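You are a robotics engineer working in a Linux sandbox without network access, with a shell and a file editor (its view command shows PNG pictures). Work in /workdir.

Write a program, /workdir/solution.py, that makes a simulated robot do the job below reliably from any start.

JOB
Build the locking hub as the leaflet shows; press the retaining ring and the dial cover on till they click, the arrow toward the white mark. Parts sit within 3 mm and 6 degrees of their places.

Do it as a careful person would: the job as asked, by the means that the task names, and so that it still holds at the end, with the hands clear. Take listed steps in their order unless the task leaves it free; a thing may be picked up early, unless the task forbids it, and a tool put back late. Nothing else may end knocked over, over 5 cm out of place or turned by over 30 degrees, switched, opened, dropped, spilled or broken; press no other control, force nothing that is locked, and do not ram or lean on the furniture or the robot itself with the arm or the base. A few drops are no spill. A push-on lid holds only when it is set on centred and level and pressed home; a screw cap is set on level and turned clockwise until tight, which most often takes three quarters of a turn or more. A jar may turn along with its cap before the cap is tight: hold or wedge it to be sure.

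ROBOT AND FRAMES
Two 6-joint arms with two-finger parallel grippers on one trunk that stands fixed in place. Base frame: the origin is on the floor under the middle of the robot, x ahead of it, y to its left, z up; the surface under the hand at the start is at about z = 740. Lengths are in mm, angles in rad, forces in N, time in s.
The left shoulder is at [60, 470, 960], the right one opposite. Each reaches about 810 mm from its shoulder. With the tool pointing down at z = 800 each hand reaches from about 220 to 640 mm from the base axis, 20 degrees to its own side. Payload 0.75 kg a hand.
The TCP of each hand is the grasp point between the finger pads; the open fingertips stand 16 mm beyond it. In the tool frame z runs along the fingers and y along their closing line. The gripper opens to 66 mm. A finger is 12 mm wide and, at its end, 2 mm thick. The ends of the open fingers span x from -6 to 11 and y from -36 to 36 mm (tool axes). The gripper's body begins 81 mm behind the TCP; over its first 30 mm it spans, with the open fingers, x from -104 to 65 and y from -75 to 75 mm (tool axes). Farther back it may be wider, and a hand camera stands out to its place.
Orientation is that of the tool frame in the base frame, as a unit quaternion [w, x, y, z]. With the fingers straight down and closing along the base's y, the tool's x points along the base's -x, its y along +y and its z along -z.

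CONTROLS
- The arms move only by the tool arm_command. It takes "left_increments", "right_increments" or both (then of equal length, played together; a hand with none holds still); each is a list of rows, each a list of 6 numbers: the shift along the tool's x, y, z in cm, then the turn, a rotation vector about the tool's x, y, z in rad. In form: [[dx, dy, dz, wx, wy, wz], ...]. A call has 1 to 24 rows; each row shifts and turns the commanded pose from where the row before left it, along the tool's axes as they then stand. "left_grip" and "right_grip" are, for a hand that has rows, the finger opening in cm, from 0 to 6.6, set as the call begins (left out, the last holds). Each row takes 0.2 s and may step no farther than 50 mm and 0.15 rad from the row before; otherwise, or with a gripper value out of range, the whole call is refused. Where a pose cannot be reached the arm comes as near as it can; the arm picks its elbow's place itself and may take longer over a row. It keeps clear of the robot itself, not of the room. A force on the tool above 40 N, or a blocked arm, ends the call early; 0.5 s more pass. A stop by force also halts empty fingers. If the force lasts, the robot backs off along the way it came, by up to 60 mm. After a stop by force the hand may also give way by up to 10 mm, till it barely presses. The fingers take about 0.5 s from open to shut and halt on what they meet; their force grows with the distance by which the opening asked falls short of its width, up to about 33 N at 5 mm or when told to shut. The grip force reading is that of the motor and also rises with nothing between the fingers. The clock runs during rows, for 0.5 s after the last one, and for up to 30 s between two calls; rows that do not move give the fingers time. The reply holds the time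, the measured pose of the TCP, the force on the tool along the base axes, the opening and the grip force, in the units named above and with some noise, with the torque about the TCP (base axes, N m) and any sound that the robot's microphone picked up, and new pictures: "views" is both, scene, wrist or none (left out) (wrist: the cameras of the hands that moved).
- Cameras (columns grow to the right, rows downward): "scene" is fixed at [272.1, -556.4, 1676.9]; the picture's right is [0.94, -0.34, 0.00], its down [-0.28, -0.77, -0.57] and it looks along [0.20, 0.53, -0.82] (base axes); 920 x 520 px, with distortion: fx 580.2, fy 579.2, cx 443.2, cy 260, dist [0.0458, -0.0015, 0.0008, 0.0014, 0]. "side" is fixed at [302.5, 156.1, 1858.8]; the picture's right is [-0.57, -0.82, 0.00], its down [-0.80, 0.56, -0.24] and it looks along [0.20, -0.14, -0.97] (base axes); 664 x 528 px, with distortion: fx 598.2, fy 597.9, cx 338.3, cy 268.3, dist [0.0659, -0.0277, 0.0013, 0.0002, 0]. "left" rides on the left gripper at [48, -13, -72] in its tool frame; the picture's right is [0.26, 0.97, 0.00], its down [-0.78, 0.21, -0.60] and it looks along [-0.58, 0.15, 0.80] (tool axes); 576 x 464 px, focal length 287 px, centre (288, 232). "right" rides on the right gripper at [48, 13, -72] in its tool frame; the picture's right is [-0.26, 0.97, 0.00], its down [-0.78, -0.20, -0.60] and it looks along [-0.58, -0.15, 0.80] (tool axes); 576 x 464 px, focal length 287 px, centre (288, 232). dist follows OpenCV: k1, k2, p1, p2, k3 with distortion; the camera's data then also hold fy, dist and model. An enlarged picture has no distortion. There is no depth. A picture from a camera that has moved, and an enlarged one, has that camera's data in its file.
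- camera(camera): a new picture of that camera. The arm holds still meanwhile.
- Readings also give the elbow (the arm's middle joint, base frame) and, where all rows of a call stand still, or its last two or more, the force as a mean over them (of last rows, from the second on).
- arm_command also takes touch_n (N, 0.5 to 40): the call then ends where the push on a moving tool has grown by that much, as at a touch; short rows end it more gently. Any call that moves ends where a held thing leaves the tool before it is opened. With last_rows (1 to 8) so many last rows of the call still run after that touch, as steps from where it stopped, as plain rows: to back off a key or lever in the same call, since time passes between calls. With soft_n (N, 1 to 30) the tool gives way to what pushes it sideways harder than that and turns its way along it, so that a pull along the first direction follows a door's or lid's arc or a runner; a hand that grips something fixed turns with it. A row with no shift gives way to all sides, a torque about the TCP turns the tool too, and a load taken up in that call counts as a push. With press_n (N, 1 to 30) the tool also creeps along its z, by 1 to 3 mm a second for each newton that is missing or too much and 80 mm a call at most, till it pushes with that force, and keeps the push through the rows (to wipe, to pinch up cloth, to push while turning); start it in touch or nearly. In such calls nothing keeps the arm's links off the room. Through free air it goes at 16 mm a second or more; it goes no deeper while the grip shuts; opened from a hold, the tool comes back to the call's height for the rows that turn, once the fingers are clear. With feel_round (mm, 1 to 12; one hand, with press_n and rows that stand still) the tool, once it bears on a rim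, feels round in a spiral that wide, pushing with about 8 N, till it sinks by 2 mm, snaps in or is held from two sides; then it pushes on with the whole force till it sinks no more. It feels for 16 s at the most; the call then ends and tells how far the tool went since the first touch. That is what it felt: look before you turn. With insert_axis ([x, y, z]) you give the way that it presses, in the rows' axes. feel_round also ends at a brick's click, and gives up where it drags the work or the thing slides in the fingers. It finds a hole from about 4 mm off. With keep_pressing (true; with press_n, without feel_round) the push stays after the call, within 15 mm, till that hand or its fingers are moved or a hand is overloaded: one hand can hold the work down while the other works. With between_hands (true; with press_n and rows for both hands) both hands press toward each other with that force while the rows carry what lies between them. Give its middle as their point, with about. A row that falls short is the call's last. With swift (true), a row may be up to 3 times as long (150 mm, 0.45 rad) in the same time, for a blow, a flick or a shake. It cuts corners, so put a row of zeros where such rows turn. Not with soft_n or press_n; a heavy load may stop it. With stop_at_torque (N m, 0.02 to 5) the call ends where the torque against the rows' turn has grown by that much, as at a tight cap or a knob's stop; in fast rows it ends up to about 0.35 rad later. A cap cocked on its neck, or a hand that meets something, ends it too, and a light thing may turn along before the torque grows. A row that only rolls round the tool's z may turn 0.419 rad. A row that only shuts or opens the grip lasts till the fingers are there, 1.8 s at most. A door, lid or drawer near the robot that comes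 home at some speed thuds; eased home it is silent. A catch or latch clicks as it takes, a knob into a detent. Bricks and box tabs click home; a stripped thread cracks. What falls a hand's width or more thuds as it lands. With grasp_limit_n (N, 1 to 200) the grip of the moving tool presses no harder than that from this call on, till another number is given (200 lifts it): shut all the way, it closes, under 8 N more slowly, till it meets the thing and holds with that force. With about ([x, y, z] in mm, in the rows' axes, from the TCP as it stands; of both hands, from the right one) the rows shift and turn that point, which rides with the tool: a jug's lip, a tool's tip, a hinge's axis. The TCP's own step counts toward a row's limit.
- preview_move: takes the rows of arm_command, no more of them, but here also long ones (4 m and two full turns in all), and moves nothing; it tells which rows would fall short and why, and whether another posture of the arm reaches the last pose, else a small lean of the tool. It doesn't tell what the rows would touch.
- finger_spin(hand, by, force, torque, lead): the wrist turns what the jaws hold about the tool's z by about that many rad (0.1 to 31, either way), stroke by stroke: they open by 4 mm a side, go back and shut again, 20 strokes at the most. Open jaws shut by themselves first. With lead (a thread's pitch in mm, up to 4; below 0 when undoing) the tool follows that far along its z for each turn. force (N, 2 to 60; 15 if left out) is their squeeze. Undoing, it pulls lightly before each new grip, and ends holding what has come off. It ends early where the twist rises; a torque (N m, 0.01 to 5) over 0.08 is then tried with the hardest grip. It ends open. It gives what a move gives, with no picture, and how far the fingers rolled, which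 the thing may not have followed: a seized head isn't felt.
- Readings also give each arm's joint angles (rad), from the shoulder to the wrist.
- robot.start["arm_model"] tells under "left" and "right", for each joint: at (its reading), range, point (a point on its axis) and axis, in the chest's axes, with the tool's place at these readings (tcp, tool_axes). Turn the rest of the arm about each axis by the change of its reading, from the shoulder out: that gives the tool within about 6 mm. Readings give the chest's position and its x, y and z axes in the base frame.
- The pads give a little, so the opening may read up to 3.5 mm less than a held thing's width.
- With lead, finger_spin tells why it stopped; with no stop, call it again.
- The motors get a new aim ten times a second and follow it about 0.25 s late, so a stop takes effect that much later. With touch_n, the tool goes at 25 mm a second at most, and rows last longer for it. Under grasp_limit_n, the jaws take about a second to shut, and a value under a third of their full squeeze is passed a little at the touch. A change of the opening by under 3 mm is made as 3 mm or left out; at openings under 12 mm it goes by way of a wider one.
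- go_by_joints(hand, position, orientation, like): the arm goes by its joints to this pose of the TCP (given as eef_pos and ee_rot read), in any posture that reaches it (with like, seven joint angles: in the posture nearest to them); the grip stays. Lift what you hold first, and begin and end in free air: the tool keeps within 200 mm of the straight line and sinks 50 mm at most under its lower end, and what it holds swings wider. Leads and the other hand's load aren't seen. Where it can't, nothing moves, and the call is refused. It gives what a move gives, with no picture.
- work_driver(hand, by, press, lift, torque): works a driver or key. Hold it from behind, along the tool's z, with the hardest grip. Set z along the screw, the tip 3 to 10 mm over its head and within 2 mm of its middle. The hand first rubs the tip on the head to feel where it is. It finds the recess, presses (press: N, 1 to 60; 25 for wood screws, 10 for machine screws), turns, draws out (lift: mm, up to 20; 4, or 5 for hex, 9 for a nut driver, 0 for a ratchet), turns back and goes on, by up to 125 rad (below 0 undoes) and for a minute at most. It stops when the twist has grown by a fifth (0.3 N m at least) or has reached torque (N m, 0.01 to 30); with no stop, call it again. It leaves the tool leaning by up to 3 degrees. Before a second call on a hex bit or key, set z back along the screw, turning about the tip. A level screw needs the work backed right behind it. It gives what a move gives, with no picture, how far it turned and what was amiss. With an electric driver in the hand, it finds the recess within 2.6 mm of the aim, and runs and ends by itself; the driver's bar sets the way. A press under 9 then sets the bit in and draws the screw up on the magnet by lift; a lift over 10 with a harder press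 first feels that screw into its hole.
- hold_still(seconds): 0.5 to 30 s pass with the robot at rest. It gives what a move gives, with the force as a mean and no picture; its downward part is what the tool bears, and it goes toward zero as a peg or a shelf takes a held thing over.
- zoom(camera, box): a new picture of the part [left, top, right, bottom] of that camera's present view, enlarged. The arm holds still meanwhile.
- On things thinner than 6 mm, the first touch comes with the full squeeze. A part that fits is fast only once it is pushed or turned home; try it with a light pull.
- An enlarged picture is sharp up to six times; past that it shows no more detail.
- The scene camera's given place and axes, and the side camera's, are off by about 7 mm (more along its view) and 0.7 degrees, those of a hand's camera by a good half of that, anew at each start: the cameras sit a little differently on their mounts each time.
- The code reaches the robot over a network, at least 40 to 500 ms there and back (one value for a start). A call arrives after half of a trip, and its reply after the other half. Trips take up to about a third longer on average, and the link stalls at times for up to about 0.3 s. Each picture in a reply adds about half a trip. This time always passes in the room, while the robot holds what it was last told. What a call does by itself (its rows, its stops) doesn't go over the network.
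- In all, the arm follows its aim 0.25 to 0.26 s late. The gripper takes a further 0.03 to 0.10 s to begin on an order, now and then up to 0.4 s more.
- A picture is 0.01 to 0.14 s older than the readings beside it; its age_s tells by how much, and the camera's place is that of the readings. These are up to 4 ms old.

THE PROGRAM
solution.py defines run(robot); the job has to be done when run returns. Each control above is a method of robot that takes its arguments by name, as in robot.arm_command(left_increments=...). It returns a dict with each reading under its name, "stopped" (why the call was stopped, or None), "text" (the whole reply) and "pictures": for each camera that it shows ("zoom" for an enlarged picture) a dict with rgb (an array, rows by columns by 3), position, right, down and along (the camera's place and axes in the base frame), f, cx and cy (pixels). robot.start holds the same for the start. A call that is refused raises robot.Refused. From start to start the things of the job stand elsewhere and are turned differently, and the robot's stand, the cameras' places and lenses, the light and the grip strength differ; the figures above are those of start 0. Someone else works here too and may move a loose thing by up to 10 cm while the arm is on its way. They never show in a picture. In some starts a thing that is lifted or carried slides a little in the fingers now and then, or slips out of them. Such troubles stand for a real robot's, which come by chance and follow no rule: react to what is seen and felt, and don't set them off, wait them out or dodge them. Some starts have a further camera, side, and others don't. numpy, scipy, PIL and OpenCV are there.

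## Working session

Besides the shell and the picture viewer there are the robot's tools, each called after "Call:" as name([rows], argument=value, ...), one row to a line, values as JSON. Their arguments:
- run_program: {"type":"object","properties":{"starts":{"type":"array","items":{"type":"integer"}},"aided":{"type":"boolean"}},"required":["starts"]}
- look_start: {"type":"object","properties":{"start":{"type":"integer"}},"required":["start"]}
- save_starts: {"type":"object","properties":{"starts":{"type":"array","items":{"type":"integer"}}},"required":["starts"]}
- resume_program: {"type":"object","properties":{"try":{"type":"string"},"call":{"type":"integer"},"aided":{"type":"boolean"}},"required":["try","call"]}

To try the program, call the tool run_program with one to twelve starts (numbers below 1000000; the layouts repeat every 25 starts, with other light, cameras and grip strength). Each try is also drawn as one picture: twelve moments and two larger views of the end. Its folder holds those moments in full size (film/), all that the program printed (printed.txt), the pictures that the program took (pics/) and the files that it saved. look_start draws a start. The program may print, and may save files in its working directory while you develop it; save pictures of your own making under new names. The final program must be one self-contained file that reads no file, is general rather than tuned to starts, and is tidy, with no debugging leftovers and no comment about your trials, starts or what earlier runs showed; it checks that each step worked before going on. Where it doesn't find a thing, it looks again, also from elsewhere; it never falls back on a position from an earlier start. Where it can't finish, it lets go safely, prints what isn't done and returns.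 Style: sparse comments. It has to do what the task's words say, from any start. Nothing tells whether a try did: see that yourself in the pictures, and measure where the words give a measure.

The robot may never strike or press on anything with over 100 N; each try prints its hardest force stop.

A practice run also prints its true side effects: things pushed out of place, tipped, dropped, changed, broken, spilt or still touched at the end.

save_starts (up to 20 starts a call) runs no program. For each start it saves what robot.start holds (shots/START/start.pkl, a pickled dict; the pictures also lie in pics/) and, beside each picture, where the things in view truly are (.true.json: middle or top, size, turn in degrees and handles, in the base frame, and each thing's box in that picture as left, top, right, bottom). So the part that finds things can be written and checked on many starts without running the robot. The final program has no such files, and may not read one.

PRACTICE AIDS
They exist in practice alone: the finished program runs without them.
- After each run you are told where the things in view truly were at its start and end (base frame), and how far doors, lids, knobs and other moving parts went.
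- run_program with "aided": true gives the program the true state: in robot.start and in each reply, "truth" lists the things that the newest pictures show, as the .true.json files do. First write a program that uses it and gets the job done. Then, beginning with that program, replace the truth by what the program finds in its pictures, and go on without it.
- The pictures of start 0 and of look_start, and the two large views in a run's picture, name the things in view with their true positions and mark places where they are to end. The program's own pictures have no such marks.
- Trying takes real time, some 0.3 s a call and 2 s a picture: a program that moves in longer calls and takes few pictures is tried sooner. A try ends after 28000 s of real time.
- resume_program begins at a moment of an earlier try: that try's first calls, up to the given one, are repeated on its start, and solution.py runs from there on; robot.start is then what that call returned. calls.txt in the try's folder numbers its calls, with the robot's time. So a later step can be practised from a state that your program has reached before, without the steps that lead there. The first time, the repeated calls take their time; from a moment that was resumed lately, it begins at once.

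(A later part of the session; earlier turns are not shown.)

```bash
cd /workdir; ls dev dev/src; wc -l dev/src/*.py; cat dev/src/p0.py dev/src/p1.py
```

```text
dev:
a1.py
a2.py
a3.py
a4.py
base0.py
base1.py
c1.py
dbg.py
dims.py
e2.py
e3.py
e4.py
e5.py
e6.py
e7.py
k1.py
lib.py
m1.py
m2.py
m3.py
m4.py
m5.py
mk.sh
mont.py
src
stub.py
t1.py
t2.py
util.py
vis.py
x21.npy
x31.npy
x68.npy
x79.npy
x89.npy
x98.npy
xC.npy

dev/src:
p0.py
p1.py
p2.py
p3.py
p4.py
p5.py
   58 dev/src/p0.py
  146 dev/src/p1.py
  297 dev/src/p2.py
   85 dev/src/p3.py
  169 dev/src/p4.py
  219 dev/src/p5.py
  974 total
"""Builds the locking hub. Lengths are in mm, angles in rad, poses are 4 x 4 matrices in the base frame."""
import cv2
import numpy as np
from numpy.linalg import inv, norm
from scipy.spatial.transform import Rotation

DEG = np.pi / 180
UP = np.array([0.0, 0.0, 1.0])


class Failed(Exception):
    pass


def pose(at=(0, 0, 0), turn=(0, 0, 0)):
    m = np.eye(4)
    m[:3, :3] = cv2.Rodrigues(np.array(turn, float))[0]
    m[:3, 3] = at
    return m


def spin(angle):
    return pose(turn=(0, 0, angle))


def rotvec(m):
    return Rotation.from_matrix(m[:3, :3]).as_rotvec()


def apply(m, points):
    return np.asarray(points, float) @ m[:3, :3].T + m[:3, 3]


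def raised(m, height):
    return pose((0, 0, height)) @ m


def wrap(angle, period=2 * np.pi):
    return (angle + period / 2) % period - period / 2


def heading(m):
    return np.arctan2(m[1, 0] - m[0, 1], m[0, 0] + m[1, 1])


def tilt(m):
    return np.arccos(np.clip(m[2, 2], -1, 1))


def level(m):
    return pose(m[:3, 3], (0, 0, heading(m)))


def between(a, b, t):
    m = a @ pose(turn=t * rotvec(inv(a) @ b))
    m[:3, 3] = a[:3, 3] + t * (b[:3, 3] - a[:3, 3])
    return m


class Arm:
    """Kinematics and motion of one arm. Friction makes each joint trail its aim, so the aim is set ahead by that much."""

    AXES = (2, 1, 1, 0, 1, 0)
    STIFFNESS = np.array([80, 115, 150, 60, 60, 20]) * 1000.0
    FLANGE = pose(turn=(0, np.pi / 2, 0))

    def __init__(self, robot, side):
        self.robot, self.side = robot, side
        model = robot.start['arm_model'][side]
        joints = np.array(model['point']) + robot.start['chest position']
        tcp = np.array(model['tcp']) + robot.start['chest position']
        self.shoulder = joints[1]
        self.links = (0, norm(joints[3] - joints[1]), norm(joints[5] - joints[3]), 0, norm(tcp - joints[5]), 0)
        self.read(robot.start)
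        self.aim = self.q.copy()

    def forward(self, q):
        """Tool pose, Jacobian and joint places."""
        m, axes, places = pose(self.shoulder), [], []
        for axis, angle, length in zip(self.AXES, q, self.links):
            axes.append(m[:3, axis])
            places.append(m[:3, 3])
            m = m @ pose(turn=np.eye(3)[axis] * angle) @ pose((length, 0, 0))
        axes, places = np.array(axes), np.array(places)
        return m @ self.FLANGE, np.vstack([np.cross(axes, m[:3, 3] - places).T, axes.T]), places

    def inverse(self, goal):
        """Joint angles for a tool pose; a pose that is too far gives a stretched elbow."""
        _, upper, fore, _, hand, _ = self.links
        d = goal[:3, 3] - hand * goal[:3, 2] - self.shoulder
        bend = np.arccos(np.clip((d @ d - upper ** 2 - fore ** 2) / (2 * upper * fore), -1, 1))
        waist = np.arctan2(d[1], d[0])
        pitch = -np.arctan2(d[2], norm(d[:2])) - np.arctan2(fore * np.sin(bend), upper + fore * np.cos(bend))
        w = inv(spin(waist) @ pose(turn=(0, pitch + bend, 0))) @ goal @ self.FLANGE.T
        return np.array([waist, pitch, bend, np.arctan2(w[1, 0], -w[2, 0]), np.arccos(np.clip(w[0, 0], -1, 1)),
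                         np.arctan2(w[0, 1], w[0, 2])])

    def read(self, reply):
        self.reply = reply
        w, x, y, z = reply[self.side + '_ee_rot']
        self.tool = pose(reply[self.side + '_eef_pos'], Rotation.from_quat([x, y, z, w]).as_rotvec())
        self.q = self.inverse(self.tool)
        self.width = reply[self.side + '_width']
        self.force = np.array(reply[self.side + '_ft_force'])

    def lag(self, q, way):
        """How far the aim of each joint lies ahead of it while it moves in the given way."""
        radius = norm(self.forward(q)[2][4, :2] - self.shoulder[:2])
        lifting = 0.005 + 0.000063 * radius
        return way * np.array([0.003, 0.012 if way[1] > 0 else lifting, 0.008, 0.002, 0.006, 0.002])

    def send(self, aims, grip=None, **options):
        rows, m = [], self.forward(self.aim)[0]
        for aim in aims:
            start, goal = m, self.forward(aim)[0]
            step = inv(start) @ goal
            count = int(max(norm(step[:3, 3]) / 48, norm(rotvec(step)) / 0.14)) + 1
            for i in range(1, count + 1):
                n = between(start, goal, i / count)
                step, m = inv(m) @ n, n
                rows.append(np.r_[step[:3, 3] / 10, rotvec(step)].tolist())
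        if grip is not None:
            options[self.side + '_grip'] = float(np.clip(grip, 0, 66)) / 10
        self.aim = np.array(aims[-1])
        for i in range(0, len(rows), 24):
            self.read(self.robot.arm_command(**{self.side + '_increments': rows[i:i + 24]}, **options))
            if self.reply['stopped']:
                self.aim = self.q
                break

    def follow(self, path, **options):
        """Runs through joint positions in free air; where the joints end tells where their aim lies."""
        last, way, run, aims = self.q, np.zeros(6), np.zeros(6), []
        for q in path:
            step = q - last
            now = np.where(abs(step) > 0.001, np.sign(step), way)
            run = run * (now == way) + abs(step)
            aims.append(q + np.where(now != 0, self.lag(q, now), self.aim - self.q))
            last, way = q, now
        self.send(aims, **options)
        if not self.reply['stopped']:
            lead = np.clip(self.aim - self.q, self.lag(last, -np.ones(6)), self.lag(last, np.ones(6)))
            self.aim = self.q + np.where(run > 0.02, self.lag(last, way), lead)

    def nudge(self, goal):
        """One small step toward a pose; a joint that must turn round gets most of its lag at once."""
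        step = self.inverse(goal) - self.q
        way = np.sign(step) * (abs(step) > [0.0007, 0.004, 0.003, 0.003, 0.003, 0.003])
        lead, least = self.aim - self.q, self.lag(self.q, way) * (0.5, 0.7, 0.4, 0, 0.4, 0)
        self.send([self.q + step + np.where(way * (least - lead) > 0, least, lead)])

    def straight(self, start, goal, step=25):
        count = int(max(norm(goal[:3, 3] - start[:3, 3]), 250 * norm(rotvec(inv(start) @ goal))) / step) + 1
        return [self.inverse(between(start, goal, i / count)) for i in range(1, count + 1)]

    def line(self, *goals, step=25, **options):
        self.follow([q for a, b in zip((self.tool,) + goals, goals) for q in self.straight(a, b, step)], **options)

    def within_reach(self, goal):
        """The pose, drawn back toward the shoulder if it lies too far."""
        d = goal[:3, 3] - self.links[4] * goal[:3, 2] - self.shoulder
        most = np.sqrt(max((self.links[1] + self.links[2] - 5) ** 2 - d[2] ** 2, 1))
        return pose((*(d[:2] * min(0, most / norm(d[:2]) - 1)), 0)) @ goal

    def shift(self, *steps, **options):
        """Moves the aim by steps (shift, turn in the base frame) and leaves it to the joints to give way."""
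        jacobian, aims = self.forward(self.q)[1], [self.aim]
        for step in steps:
            aims.append(aims[-1] + np.linalg.solve(jacobian, step))
        self.send(aims[1:], **options)

    def lower(self, distance, overshoot=4.0):
        """Goes straight down; tells whether it got there."""
        goal = self.tool[2, 3] - distance
        lead = self.aim - self.q
        self.send([self.aim + (0, max(0, 0.008 - lead[1]), 0, 0, 0, 0)]) if lead[1] < 0 else None
        behind = 0
        while self.tool[2, 3] > goal + 0.4:
            if behind > overshoot:
                return False
            before = self.tool[2, 3]
            step = np.clip(0.8 * (before - goal), 1, 4)
            self.shift(*[(0, 0, -step / 2, 0, 0, 0)] * 2)
            behind = max(0, 0.85 * behind + step - (before - self.tool[2, 3]))
            if self.reply['stopped']:
                return False
        return True

    def press(self, force):
        """Sets the aim ahead so that the tool pushes straight down with about this force."""
        missing = np.array([0, 0, force]) - self.mean_force()
        self.send([self.aim - self.forward(self.q)[1][:3].T @ (missing * (0.5, 0.5, 0.8)) / self.STIFFNESS] * 4)

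    def mean_force(self):
        return np.array(self.reply.get(self.side + '_mean force', self.force))

    def grip(self, width, **options):
        self.send([self.aim], grip=width, **options)

    def facing(self, at, lean, swing=0.0):
        """Tool pose at a place, leaning away from the shoulder, with the camera on the near side."""
        d = np.subtract(at, self.shoulder)
        return pose(at, (0, 0, np.arctan2(d[1], d[0]) + swing)) @ pose(turn=(0, np.pi - lean, 0))
```

```bash
cd /workdir; cat dev/src/p2.py
```

```text
def circle(radius, z, at=(0, 0)):
    a = np.linspace(0, 2 * np.pi, int(8 + 2 * round(radius / 5) * 5), endpoint=False)
    c, s = np.cos(a), np.sin(a)
    return np.c_[at[0] + radius * c, at[1] + radius * s, z + 0 * a, -s, c, 0 * a, 0 * a]


def stroke(a, b, count):
    along = np.subtract(b, a)
    t = np.linspace(0, 1, count + 2)[1:-1, None]
    return np.c_[a + t * along, np.tile(along / norm(along), (count, 1)), 0 * t]


def polyline(corners, z, count):
    return np.vstack([stroke((*a, z), (*b, z), count) for a, b in zip(corners, corners[1:])])


def toothed(root, tip, width, count, phase=0.0):
    h = width / 2
    foot, edge = np.sqrt(root ** 2 - h ** 2), np.arcsin(h / root)
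    a = np.linspace(edge, 2 * np.pi / count - edge, 2 + 36 // count)[1:-1]
    tooth = np.vstack([polyline([(foot, -h), (tip, -h), (tip, h), (foot, h)], 0, 3),
                       np.c_[root * np.cos(a), root * np.sin(a), 0 * a, -np.sin(a), np.cos(a), 0 * a, 0 * a]])
    turns = [spin(phase + 2 * np.pi * k / count) for k in range(count)]
    return np.vstack([np.c_[apply(m, tooth[:, :3]), apply(m, tooth[:, 3:6]), tooth[:, 6]] for m in turns])


def bevelled(wall, size):
    """The top edge of a wall with a chamfer; the size is below zero for the wall of a hole."""
    outward = np.cross(wall[:, 3:6], UP)
    return np.c_[wall[:, :3] - size * outward, wall[:, 3:6] * np.sign(size), np.full(len(wall), abs(size))]


def around(radius, count, phase=0.0):
    return [(radius * np.cos(a), radius * np.sin(a)) for a in phase + np.arange(count) * 2 * np.pi / count]


class Shape:
    """Edges (point, tangent, chamfer) and a body of upright tubes (x, y, inner, outer, bottom, top); z = 0 is the top face."""

    def __init__(self, edges, tubes, period=0.0):
        self.edges = np.vstack(edges)
        self.tubes = np.array(tubes, float)
        self.period = period
        self.height = -self.tubes[:, 4].min()
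        self.radius = (norm(self.tubes[:, :2], axis=1) + self.tubes[:, 3]).max()

    def hull(self, place, margin=0.0):
        """Points round the body."""
        return apply(place, [(x, y, z) for x, y in around(self.radius + margin, 12) for z in (-self.height, self.tubes[:, 5].max())])

    def hides(self, place, points, eye, margin):
        """Which points lie behind the body, seen from the eye."""
        p, e = apply(inv(place), points)[:, None], apply(inv(place), eye)
        ray = e - p
        inner, outer, bottom, top = self.tubes[:, 2:].T
        first = np.maximum((bottom - margin - p[..., 2]) / ray[..., 2], 0)
        last = (top + margin - p[..., 2]) / ray[..., 2]
        start, run = p[..., :2] - self.tubes[:, :2], ray[..., :2]
        nearest = np.clip(-(start * run).sum(2) / (run * run).sum(2), first, last)
        a, b, c = (norm(start + t[..., None] * run, axis=2) for t in (first, last, nearest))
        return ((last > first) & (c < outer + margin) & (np.maximum(a, b) > inner - margin)).any(1)


def annulus(inner, outer, height, inner_chamfer=0.1, outer_chamfer=0.1, foot=0.0):
    return Shape([bevelled(circle(outer, 0), outer_chamfer), bevelled(circle(inner, 0), -inner_chamfer),
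                  circle(outer, foot + outer_chamfer - height), circle(inner, foot + inner_chamfer - height)],
                 [(0, 0, inner, outer, -height, 0)])


STUDS = around(81.1, 8, 22.5 * DEG)
HUB = Shape([bevelled(circle(50, 0), 0.85), bevelled(toothed(37.9, 43.45, 13, 6, 30 * DEG), -0.85), circle(50, -32.2),
             bevelled(circle(12.7, 3.5), 1.1)], [(0, 0, 37.9, 50, -33, 0), (0, 0, 0, 12.7, -33, 3.5)], 60 * DEG)
STUDDED_HUB = Shape([HUB.edges] + [bevelled(circle(6.8, -23, at), 1.8) for at in STUDS],
                    list(HUB.tubes) + [(x, y, 0, 6.8, -56, -24) for x, y in STUDS], np.pi)
WASHER = annulus(16.25, 27, 4, 0.8)
GEAR = Shape([bevelled(toothed(21.95, 25.5, 5.05, 12), 0.7), bevelled(toothed(13, 15.7, 7, 6), -0.7)],
             [(0, 0, 13, 25.5, -26, 0)], 60 * DEG)
RING = annulus(13.1, 20, 5, 0.8, 0.3)
RETURN_SPRING = annulus(29, 31.5, 14, foot=0.8)
CLUTCH = Shape([bevelled(toothed(37.25, 42.5, 11.65, 6), 0.7), bevelled(toothed(22.75, 26.35, 6.5, 12), -0.7)],
               [(0, 0, 22.7, 37.3, -12, 0)] + [(x, y, 0, 6.2, -12, 0) for x, y in around(37.5, 6)], 60 * DEG)
CUP = Shape([bevelled(circle(31, 0), 0.5), circle(31, -15.2), bevelled(circle(11.9, 10.3), 1.5)],
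            [(0, 0, 0, 31, -16, 0), (0, 0, 0, 11.9, 0, 9)])
DIAL_SPRING = annulus(13, 15, 12, foot=0.6)
COVER = Shape([circle(46, 0), circle(50, -3), circle(50, -26.8), circle(27.7, 0.3),
               polyline([(26.1, 6.2), (-26.1, 6.2), (-26.1, -6.2), (26.1, -6.2), (26.1, 6.2)], 18.1, 10)],
              [(0, 0, 0, 50, -27, -3), (0, 0, 0, 46, -4, 0), (0, 0, 0, 37, -34, -27)]
              + [(x, 0, 0, 6.4, 0, 18) for x in range(-21, 22, 7)], np.pi)


def finger(side, width, depth):
    """Corners of a finger's section at a depth behind its tip, in the tool frame."""
    return [(x, side * (width / 2 + y), 16 - depth) for x in (-1.45 - 0.326 * depth, 8.1 + 0.2 * depth)
            for y in (0, 2 + 0.45 * depth)]


class View:
    """A picture with its camera; finds shapes in it by their edges."""

    def __init__(self, picture, correction=np.eye(4)):
        self.image = picture['rgb'].astype(np.float32)
        self.camera = pose(picture['position'])
        self.camera[:3, :3] = Rotation.from_matrix(np.c_[picture['right'], picture['down'], picture['along']]).as_matrix()
        self.camera = correction @ self.camera
        self.focal = np.array([picture['f'], picture.get('fy', picture['f'])])
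        self.centre = np.array([picture['cx'], picture['cy']]) - 0.5
        self.distortion = picture.get('dist')
        self.clear = np.ones(self.image.shape[:2], np.uint8)

    @property
    def eye(self):
        return self.camera[:3, 3]

    def project(self, points):
        c = (points - self.eye) @ self.camera[:3, :3]
        xy = np.clip(c[..., :2] / np.maximum(c[..., 2:], 1), -9, 9)
        if self.distortion is not None:
            r2 = np.minimum((xy ** 2).sum(-1, keepdims=True), 1.5)
            xy = xy * (1 + self.distortion[0] * r2 + self.distortion[1] * r2 ** 2)
        return xy * self.focal + self.centre

    def sample(self, image, pixels):
        pixels = pixels.astype(np.float32)
        return cv2.remap(image, pixels.reshape(len(pixels), -1, 2), None, cv2.INTER_LINEAR,
                         borderMode=cv2.BORDER_REPLICATE).reshape(pixels.shape[:-1] + image.shape[2:])

    def open_at(self, pixels):
        size = np.array(self.clear.shape[::-1])
        inside = ((pixels > 2) & (pixels < size - 3)).all(-1)
        u, v = np.moveaxis(np.clip(pixels, 0, size - 1).astype(int), -1, 0)
        return inside & (self.clear[v, u] > 0)

    def box(self, points):
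        """A box for an enlarged picture that holds the points."""
        size = np.array(self.clear.shape[::-1])
        pixels = np.clip(self.project(np.asarray(points)), 0, size)
        half = size / 2 * np.clip((np.ptp(pixels, axis=0) / size).max(), 0.17, 1)
        middle = np.clip((pixels.max(0) + pixels.min(0)) / 2, half, size - half)
        return [int(x) for x in (*(middle - half), *(middle + half))]

    def mask_fingers(self, hand, width):
        for side in (-1, 1):
            corners = self.project(apply(hand, finger(side, width, -1) + finger(side, width, 70)))
            hull = cv2.convexHull(corners.astype(np.int32))
            cv2.fillConvexPoly(self.clear, hull, 0)
            cv2.polylines(self.clear, [hull], True, 0, int(self.focal[0] / 40) + 1)

    def shown(self, shape, place, others=()):
        """The edges of a shape that are in sight."""
        points = apply(place, shape.edges[:, :3])
        seen = self.open_at(self.project(points)) & ~shape.hides(place, points, self.eye, -0.25)
        for other, at in others:
            seen &= ~other.hides(at, points, self.eye, 0.8)
        return seen

    def trace(self, edges, place):
        """Where edges lie in the picture, their normals there, and how wide their chamfers show along these."""
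        points, tangents = edges[:, :3], edges[:, 3:6]
        outward = np.cross(tangents, UP)
        pixels = self.project(apply(place, points))
        along = self.project(apply(place, points + 0.1 * tangents)) - pixels
        normals = along[:, ::-1] * [1, -1] / (norm(along, axis=1, keepdims=True) + 1e-9)
        foot = self.project(apply(place, points + edges[:, 6:] * (outward - UP))) - pixels
        facing = ((apply(inv(place), self.eye) - points) * (outward + UP)).sum(1) > 0
        return pixels, normals, (foot * normals).sum(1) * facing

    def scale(self, place):
        return self.focal[0] / norm(place[:3, 3] - self.eye)

    def blurred(self, sigma):
        return cv2.GaussianBlur(self.image, (0, 0), max(sigma, 0.7))

    def score(self, shape, place, others=()):
        """From 0 to 1: how well the picture's edges follow those of the shape."""
        edges = shape.edges[self.shown(shape, place, others)]
        if len(edges) < 0.15 * len(shape.edges):
            return 0.0
        pixels, normals, band = self.trace(edges, place)
        pixels = np.stack([pixels, pixels + band[:, None] * normals], 1)
        step = max(1.0, 0.35 * self.scale(place))
        image = self.blurred(step * 0.8)
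        across, along = (((self.sample(image, pixels + step * d) - self.sample(image, pixels - step * d)) ** 2).sum(2)
                         for d in (normals[:, None], normals[:, None, ::-1] * [1, -1]))
        merit = (across - along) / (across + along + 12 ** 2)
        return merit[np.arange(len(edges)), (across + along).argmax(1)].sum() / (len(edges) + 8)

    def nearest_edges(self, pixels, normals, band, reach):
        """Along each normal, where the clearest edge near the expected one is, and how clear it is."""
        offsets = band[:, None] / 2 + (reach + abs(band[:, None]) / 2) * np.linspace(-1, 1, 41)
        line = pixels[:, None] + offsets[..., None] * normals[:, None]
        sigma = max(reach / 7, 0.7)
        slope = norm(np.gradient(self.sample(self.blurred(sigma), line), axis=1), axis=2)
        slope *= self.open_at(line) * sigma / (offsets[:, 1:2] - offsets[:, :1])
        beyond = np.maximum(abs(offsets - band[:, None] / 2) - abs(band[:, None]) / 2, 0)
        crest = np.pad((slope[:, 1:-1] >= slope[:, 2:]) & (slope[:, 1:-1] > slope[:, :-2]), ((0, 0), (1, 1)))
        best = np.arange(len(line)), (crest * slope * np.exp(-(beyond / reach) ** 2)).argmax(1)
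        return line[best], np.minimum((crest * slope)[best] / 6, 1)

    def refine(self, shape, place, spread, ranges, others=(), prior=None):
        """Draws the shape onto the nearest edges. spread: how far position (x, y, z), tilt (x, y) and turn may be off."""
        prior = place if prior is None else prior
        spread = np.array(spread, float)
        for reach in ranges:
            edges = shape.edges[self.shown(shape, place, others)]
            if len(edges) < 12:
                break
            scale = self.scale(place)
            reach = max(reach * scale, 1.5)
            pixels, normals, band = self.trace(edges, place)
            targets, weight = self.nearest_edges(pixels, normals, band, reach)
            soft = max(reach / 6, 0.12 * scale, 0.3)

            def misfit(m):
                return ((targets - self.project(apply(m, edges[:, :3]))) * normals).sum(1) / soft

            for _ in range(3):
                r = misfit(place)
                jacobian = np.array([(misfit(stepped(place, d)) - r) / 1e-3 for d in np.eye(6) * 1e-3]).T * spread
                r = off_bevel(r, band / soft, max(reach / 3, 1.5) / soft)
                w = weight / (1 + (r / 2) ** 2) / 6
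                off = np.r_[place[:3, 3] - prior[:3, 3], rotvec(place @ inv(prior))] / np.maximum(spread, 1e-9)
                step = np.linalg.solve(jacobian.T * w @ jacobian + np.eye(6), jacobian.T * w @ r + off * (spread > 0))
                place = stepped(place, -step * spread)
        return place

    def locate(self, shape, guess, reach, spread, others=(), turn=None, heights=(0,)):
        """The best place of a shape near a guess, and its score."""
        best = 0.0, guess
        spread = (*spread[:3], spread[3], spread[3], 0.1 * (shape.period > 0))
        for cell in (0.7, 1.5):
            cell = max(cell, 0.8 / self.scale(guess), reach / 70)
            for height in heights:
                for place in self.search(shape, raised(guess, height), reach, cell, others, turn):
                    place = self.refine(shape, place, spread, (3.5 * cell, 2.5 * cell, 1.7 * cell), others)
                    if self.score(shape, place, others) > best[0] - 0.25:
                        place = self.refine(shape, place, spread, (1.5, 1, 0.7, 0.5, 0.4), others)
                        best = max(best, (self.score(shape, place, others), place), key=lambda found: found[0])
                if best[0] > 0.7:
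                    return best
        return best

    def plan(self, centre, reach, cell):
        """The picture as seen from above on the level plane through a centre, and where it is known."""
        x, y = (np.arange(-int(r / cell), int(r / cell) + 1) * cell for r in reach)
        pixels = self.project(centre + np.stack(np.broadcast_arrays(x[:, None], y, 0), -1))
        image = self.blurred(0.4 * cell * self.scale(pose(centre)))
        return self.sample(image, pixels), self.open_at(pixels)

    def search(self, shape, place, reach, cell, others=(), turn=None, keep=3):
        """The likeliest places of a shape within reach of a guess, shifted level and turned."""
        count = int(reach / cell)
        rim = int((shape.radius + 1.5 * shape.height) / cell) + 2
        image, known = self.plan(place[:3, 3], [(count + rim + 0.5) * cell] * 2, cell)
        field = direction_field(image, known)
        step = 2 * cell / shape.radius
        turn = shape.period / 2 if turn is None else min(turn, shape.period / 2)
        best, angles = np.full((2 * count + 1,) * 2, -1.0), np.zeros((2 * count + 1,) * 2)
        for angle in np.arange(-int(turn / step), int(turn / step) + 1) * step:
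            m = place @ spin(angle)
            edges = shape.edges[self.shown(shape, m, others)]
            a, b = (apply(m, edges[:, :3] + ahead * edges[:, 3:6]) - self.eye for ahead in (0, 0.1))
            a, b = ((v * (place[2, 3] - self.eye[2]) / v[:, 2:] + self.eye - place[:3, 3])[:, :2] for v in (a, b))
            total = np.zeros(best.shape, np.float32)
            cells = np.clip(np.round(a / cell).astype(int) + rim, 0, 2 * rim)
            for (i, j), twice in zip(cells, 2 * np.arctan2(*(b - a).T[::-1])):
                window = field[i:i + 2 * count + 1, j:j + 2 * count + 1]
                total -= window @ np.float32([np.cos(twice), np.sin(twice)])
            total /= len(edges) + 8
            angles[total > best], best = angle, np.maximum(best, total)
        return [pose(((i - count) * cell, (j - count) * cell, 0)) @ place @ spin(angles[i, j]) for i, j in peaks(best, keep)]


def off_bevel(offset, band, blur):
    """Offsets from the nearer edge of a chamfer, or from its middle where the two blur into one."""
    nearer = np.where(abs(offset - band) < abs(offset), offset - band, offset)
    return np.where(abs(band) > blur, nearer, offset - band / 2)


def stepped(place, step):
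    m = pose(turn=step[3:]) @ place
    m[:3, 3] = place[:3, 3] + step[:3]
    return m


def direction_field(image, known):
    """Per cell, the doubled angle of the colour gradient as a vector that is long at clear edges."""
    gx, gy = cv2.Sobel(image, -1, 0, 1) / 4, cv2.Sobel(image, -1, 1, 0) / 4
    xx, yy, xy = (gx * gx).sum(2), (gy * gy).sum(2), (gx * gy).sum(2)
    known = cv2.erode(known.astype(np.uint8), np.ones((3, 3)))
    return cv2.GaussianBlur(np.dstack([xx - yy, 2 * xy]) * (known / (xx + yy + 20 ** 2))[..., None], (0, 0), 0.8)


def peaks(values, keep):
    i, j = np.nonzero(values >= cv2.dilate(values, np.ones((5, 5))))
    return [(i[k], j[k]) for k in np.argsort(-values[i, j])[:keep]]
```

```bash
cd /workdir; cat dev/src/p3.py dev/src/p4.py
```

```text
FINGER_EDGES = Shape([np.vstack([stroke(finger(side, 66, 0)[k], finger(side, 66, 27)[k], 16) for k in (0, 3)]
                                + [stroke(finger(side, 66, 0)[0], finger(side, 66, 0)[2], 12)]) for side in (-1, 1)],
                     [(0, 0, 0, 0, -99, -99)])
BODY = [(x, y, z) for x in np.linspace(-104, 65, 7) for y in np.linspace(-75, 75, 7) for z in (-81, -111)]


def gripper_points(width):
    return np.array(BODY + [p for side in (-1, 1) for depth in (0, 5, 10, 20, 35, 50, 70) for p in finger(side, width, depth)])


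class Hand(Arm):
    """An arm with its camera. The hand truly lies at the read tool pose times the sag, which is learnt from level things."""

    def __init__(self, robot, side):
        super().__init__(robot, side)
        self.sag = np.eye(4)
        self.lens = View(robot.start['pictures'][side], inv(self.tool))
        self.mount = None
        self.held = None

    @property
    def at(self):
        return self.tool @ self.sag

    def correction(self):
        return self.at @ pose((0, 0, 0) if self.mount is None else self.mount) @ inv(self.tool)

    def look(self, points=None):
        """A new view from the hand's camera, enlarged to the given points."""
        if points is None:
            picture = self.robot.camera(camera=self.side)['pictures'][self.side]
        else:
            picture = self.robot.zoom(camera=self.side, box=self.lens.box(apply(inv(self.correction() @ self.tool), points)))
            picture = picture['pictures']['zoom']
        if self.mount is None:
            self.calibrate(picture)
        view = View(picture, self.correction())
        view.mask_fingers(self.at, self.width)
        return view

    def calibrate(self, picture):
        """Finds where the camera sits on its mount from the outline of the open fingers."""
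        view = View(picture, inv(self.tool))
        view.image = np.dstack([3 * np.clip(view.image.max(2), 25, 75)] * 3)
        fits = [view.refine(FINGER_EDGES, pose(shift), (5, 5, 5, 0, 0, 0), (8, 6, 4, 3, 2, 1, 0.7, 0.7))
                for shift in [(0, 0, 0), (4, 0, 3), (-4, 0, -3), (0, 4, 0), (0, -4, 0)]]
        best = max(fits, key=lambda m: view.score(FINGER_EDGES, m))
        if self.width > 65 and view.score(FINGER_EDGES, best) > 0.6:
            self.mount = -best[:3, 3]

    def level_by(self, place, view):
        """Takes a thing that was seen as truly level, corrects the sag, and returns its corrected place."""
        centre = pose(self.at[:3, 3])
        turn = centre @ pose(turn=np.cross(place[:3, 2], UP)) @ inv(centre)
        self.sag = inv(self.tool) @ turn @ self.at
        view.camera = turn @ view.camera
        return turn @ place

    def aimed(self, goal):
        return goal @ inv(self.sag)

    def move(self, *goals, **options):
        self.line(*[self.within_reach(self.aimed(goal)) for goal in goals], **options)

    def offset(self, goal):
        return self.aimed(goal)[:3, 3] - self.tool[:3, 3]

    def align(self, goal, within=0.5, slack=4.0):
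        """Brings the hand level with a goal; it may end lower by the slack."""
        for attempt in range(3):
            if attempt or norm(self.offset(goal)) > 6 or self.offset(goal)[2] > slack / 2:
                self.move(raised(goal, 9), raised(goal, 2), step=10)
            for _ in range(8):
                error = self.offset(goal)
                askew = norm(rotvec(inv(self.at) @ goal))
                if error[2] > slack:
                    break
                if norm(error[:2]) < within and error[2] > -3 and askew < 0.012:
                    return
                step = between(self.tool, self.aimed(goal), 0.7 if askew > 0.01 else 0.25)
                step[:3, 3] = self.tool[:3, 3] + (0.8 * error[0], 0.8 * error[1], min(0, error[2] + 1))
                self.nudge(step)
            within *= 1.4


TABLE = 740.0
RIM = TABLE + 90
LEANS = np.array([-20, -10, 0, 8, 14, 19, 24, 29, 34, 39]) * DEG
ANY_WAY = np.arange(0, 360, 15) * DEG


class Part:
    """A part, how it is gripped, and the heights of its top face over the hub's rim as it goes in."""

    def __init__(self, name, shape, width, depth, entry, release, seat, ways=ANY_WAY, turns=ANY_WAY, handle=0.0,
                 wall=0.0, push=None, clicks=False):
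        self.name, self.shape, self.width, self.depth, self.handle, self.wall = name, shape, width, depth, handle, wall
        self.entry, self.release, self.seat, self.push, self.clicks = entry, release, seat, push, clicks
        self.ways, self.turns = ways, turns
        self.opening = min(66, width + (14 if wall else 18))
        self.place = None

    def grasp(self, way, lean):
        """The hand's pose in the part's frame."""
        hand = pose(turn=(0, np.pi - lean, 0))
        face = apply(hand, [(x, 0, 16 - t) for t in np.arange(0, 20, 0.25)
                            for x in np.linspace(-1.45 - 0.326 * t, 8.1 + 0.2 * t, 20)])
        lowest = face[:, 2].min()
        middle = face[face[:, 2] < lowest + self.depth, 0].mean()
        return spin(way) @ pose((-middle, -self.wall, self.handle - self.depth - lowest)) @ hand


def sixths(phase):
    return (np.arange(0, 360, 60) + phase) * DEG


def make_parts():
    return [
        Part('thrust washer', WASHER, 54, 3.8, entry=7.5, release=-3, seat=-29),
        Part('drive gear', GEAR, 51, 11, entry=29.5, release=5, seat=-3, ways=ANY_WAY[1::2], turns=sixths(30), push=36),
        Part('retaining ring', RING, 40, 4.6, entry=8.5, release=3, seat=2, push=31, clicks=True),
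        Part('return spring', RETURN_SPRING, 63, 6.5, entry=14, release=3.5, seat=-19),
        Part('clutch ring', CLUTCH, 15, 6, entry=12, release=8.5, seat=-7, ways=sixths(0), turns=sixths(30), wall=30, push=58),
        Part('cam cup', CUP, 24, 8, entry=16, release=10, seat=9, handle=10),
        Part('dial spring', DIAL_SPRING, 30, 7, entry=31, release=22, seat=21, push=26),
        Part('dial cover', COVER, 13, 13, entry=34, release=27, seat=27, ways=(0, np.pi), turns=(0,), handle=18, clicks=True),
    ]


def clearance(points, posts):
    """The least distance from points to upright posts (x, y, radius, top)."""
    near = posts[norm(posts[:, :2] - points[:, :2].mean(0), axis=1) < posts[:, 2] + 200]
    beside = np.hypot(points[:, :1] - near[:, 0], points[:, 1:2] - near[:, 1]) - near[:, 2]
    above = points[:, 2:] - near[:, 3]
    return np.where(np.minimum(beside, above) > 0, np.hypot(beside, above), np.maximum(beside, above)).min(initial=99)


def strain(hand, goal):
    """A cost for the arm's posture at a pose and a little above it."""
    _, _, _, forearm, pitch, roll = hand.inverse(goal)
    bend = hand.inverse(raised(goal, 20))[2]
    barred = bend < 0.25 or pitch < 0.15 or pitch > 2.1 or abs(forearm) > 2.3 or abs(roll) > 2.75
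    return (100 * barred + (max(0, 0.6 - bend) / 0.14) ** 2 + (max(0, 0.45 - pitch) / 0.12) ** 2
            + forearm ** 2 + (roll / 1.5) ** 2 + (np.arccos(-goal[2, 2]) / 0.45) ** 2)


class Planner:
    """Chooses grasps and paths among the things on the table."""

    def __init__(self, hands, parts):
        self.hands, self.parts = hands, parts
        self.hub = None
        self.board = np.zeros((0, 4))

    def posts(self, without=None):
        x, y, z = self.hub[:3, 3]
        posts = [(x, y, 50, z + 4), (x, y, 97, z - 55)]
        posts += [(*apply(self.hub, (u, v, 0))[:2], 7, z - 23) for u, v in STUDS]
        posts += [(*apply(self.hub, (u, v, 0))[:2], 22, z - 76) for u in (-86, -60, 60, 86) for v in (-86, -60, 60, 86)]
        for part in self.parts:
            if part is not without and part.place is not None:
                posts += [(*apply(part.place, (u, v, 0))[:2], r, part.place[2, 3] + top + r * np.sin(tilt(part.place)))
                          for u, v, _, r, _, top in part.shape.tubes]
        return np.vstack([posts, self.board])

    def cost(self, hand, goal, width, posts):
        cost = strain(hand, goal)
        if cost < 100:
            points = apply(goal, gripper_points(width))
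            cost += (max(0, 9 - clearance(points, posts)) / 2.5) ** 2
            cost += (max(0, TABLE + 12 - points[:len(BODY), 2].min()) / 3) ** 2
        return cost

    def picks(self, hand, part, place, posts):
        """The grasps of a part that a hand can take, with their costs."""
        found = []
        for lean in LEANS:
            base = part.grasp(0, lean)
            for way in part.ways:
                cost = self.cost(hand, place @ spin(way) @ base, part.opening, posts)
                if cost < 100:
                    found.append((cost, spin(way) @ base, lean))
        return sorted(found, key=lambda pick: pick[0])

    def best_turn(self, part, grasp):
        """The cost and the turn of the easiest way to set a grasped part in."""
        over = raised(self.hub, part.entry)
        return min((strain(self.hands['right'], over @ spin(turn) @ grasp), turn) for turn in part.turns)

    def direct(self, part, place, posts):
        best = 200.0, None
        for cost, grasp, lean in self.picks(self.hands['right'], part, place, posts):
            if cost < best[0]:
                best = min(best, (cost + self.best_turn(part, grasp)[0], grasp), key=lambda way: way[0])
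        return best

    def free_spots(self, part, posts):
        spots = []
        for x in range(260, 640, 20):
            for y in range(-480, 200, 20):
                room = (np.hypot(posts[:, 0] - x, posts[:, 1] - y) - posts[:, 2]).min() - part.shape.radius
                reach = [norm(hand.shoulder[:2] - (x, y)) for hand in self.hands.values()]
                if room > 15:
                    spots.append((max(0, 60 - room) / 10 + abs(reach[1] - 530) / 25, max(0, reach[0] - 560) / 25, x, y))
        chosen = []
        for key in (lambda spot: spot[0] + spot[1], lambda spot: spot[0]):
            count = len(chosen) + 5
            for spot in sorted(spots, key=key):
                if len(chosen) < count and all(norm(np.subtract(spot[2:], other)) > 45 for other in chosen):
                    chosen.append(spot[2:])
        return chosen

    def plan(self, part):
        """The hand and grasp to take a part with, and a place to set it down at first if it can't go in from there."""
        posts = self.posts(part)
        cost, grasp = self.direct(part, part.place, posts)
        best = cost, self.hands['right'], grasp, None
        if cost < 9:
            return best[1:]
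        picks = [(cost, hand, grasp) for hand in self.hands.values()
                 for cost, grasp, _ in self.picks(hand, part, part.place, posts)[:8]]
        period = np.diff(part.turns)[0] if len(part.turns) > 1 else 2 * np.pi
        for x, y in self.free_spots(part, posts):
            for turn in np.arange(0, period - 0.01, 15 * DEG):
                spot = pose((x, y, TABLE + part.shape.height), (0, 0, turn))
                onward = 5 + self.direct(part, spot, posts)[0]
                for cost, hand, grasp in picks:
                    for again in part.turns:
                        if onward + cost < best[0]:
                            put = self.cost(hand, spot @ spin(again) @ grasp, part.opening, posts)
                            best = min(best, (onward + cost + put, hand, grasp, spot @ spin(again)), key=lambda way: way[0])
        if best[2] is None:
            raise Failed(f'the {part.name} is out of reach')
        return best[1:]

    def travel(self, hand, *goals):
        """Takes a hand over everything to the first goal and straight on through the others."""
        points = gripper_points(hand.width)
        part, grip = hand.held or (None, None)
        if part:
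            points = np.vstack([points, part.shape.hull(grip)])
        posts = np.vstack([self.posts(part), (*hand.shoulder[:2], 2000, TABLE)])
        goals = [hand.within_reach(hand.aimed(goal)) for goal in goals]
        for height in np.arange(min(hand.tool[2, 3], goals[0][2, 3]), 1060, 15):
            start, end = (hand.within_reach(raised(m, max(0, height - m[2, 3]))) for m in (hand.tool, goals[0]))
            a, b = hand.inverse(start), hand.inverse(end)
            count = int(max(abs(b - a)[:3].max() / 0.06, abs(b - a).sum() / 0.14)) + 1
            across = [a + (b - a) * i / count for i in range(count + 1)]
            if min(clearance(apply(hand.forward(q)[0], points), posts) for q in across) > 18:
                break
        path = hand.straight(hand.tool, start) + across[1:]
        hand.follow(path + [q for m, n in zip([end] + goals, goals) for q in hand.straight(m, n, 20)])
```

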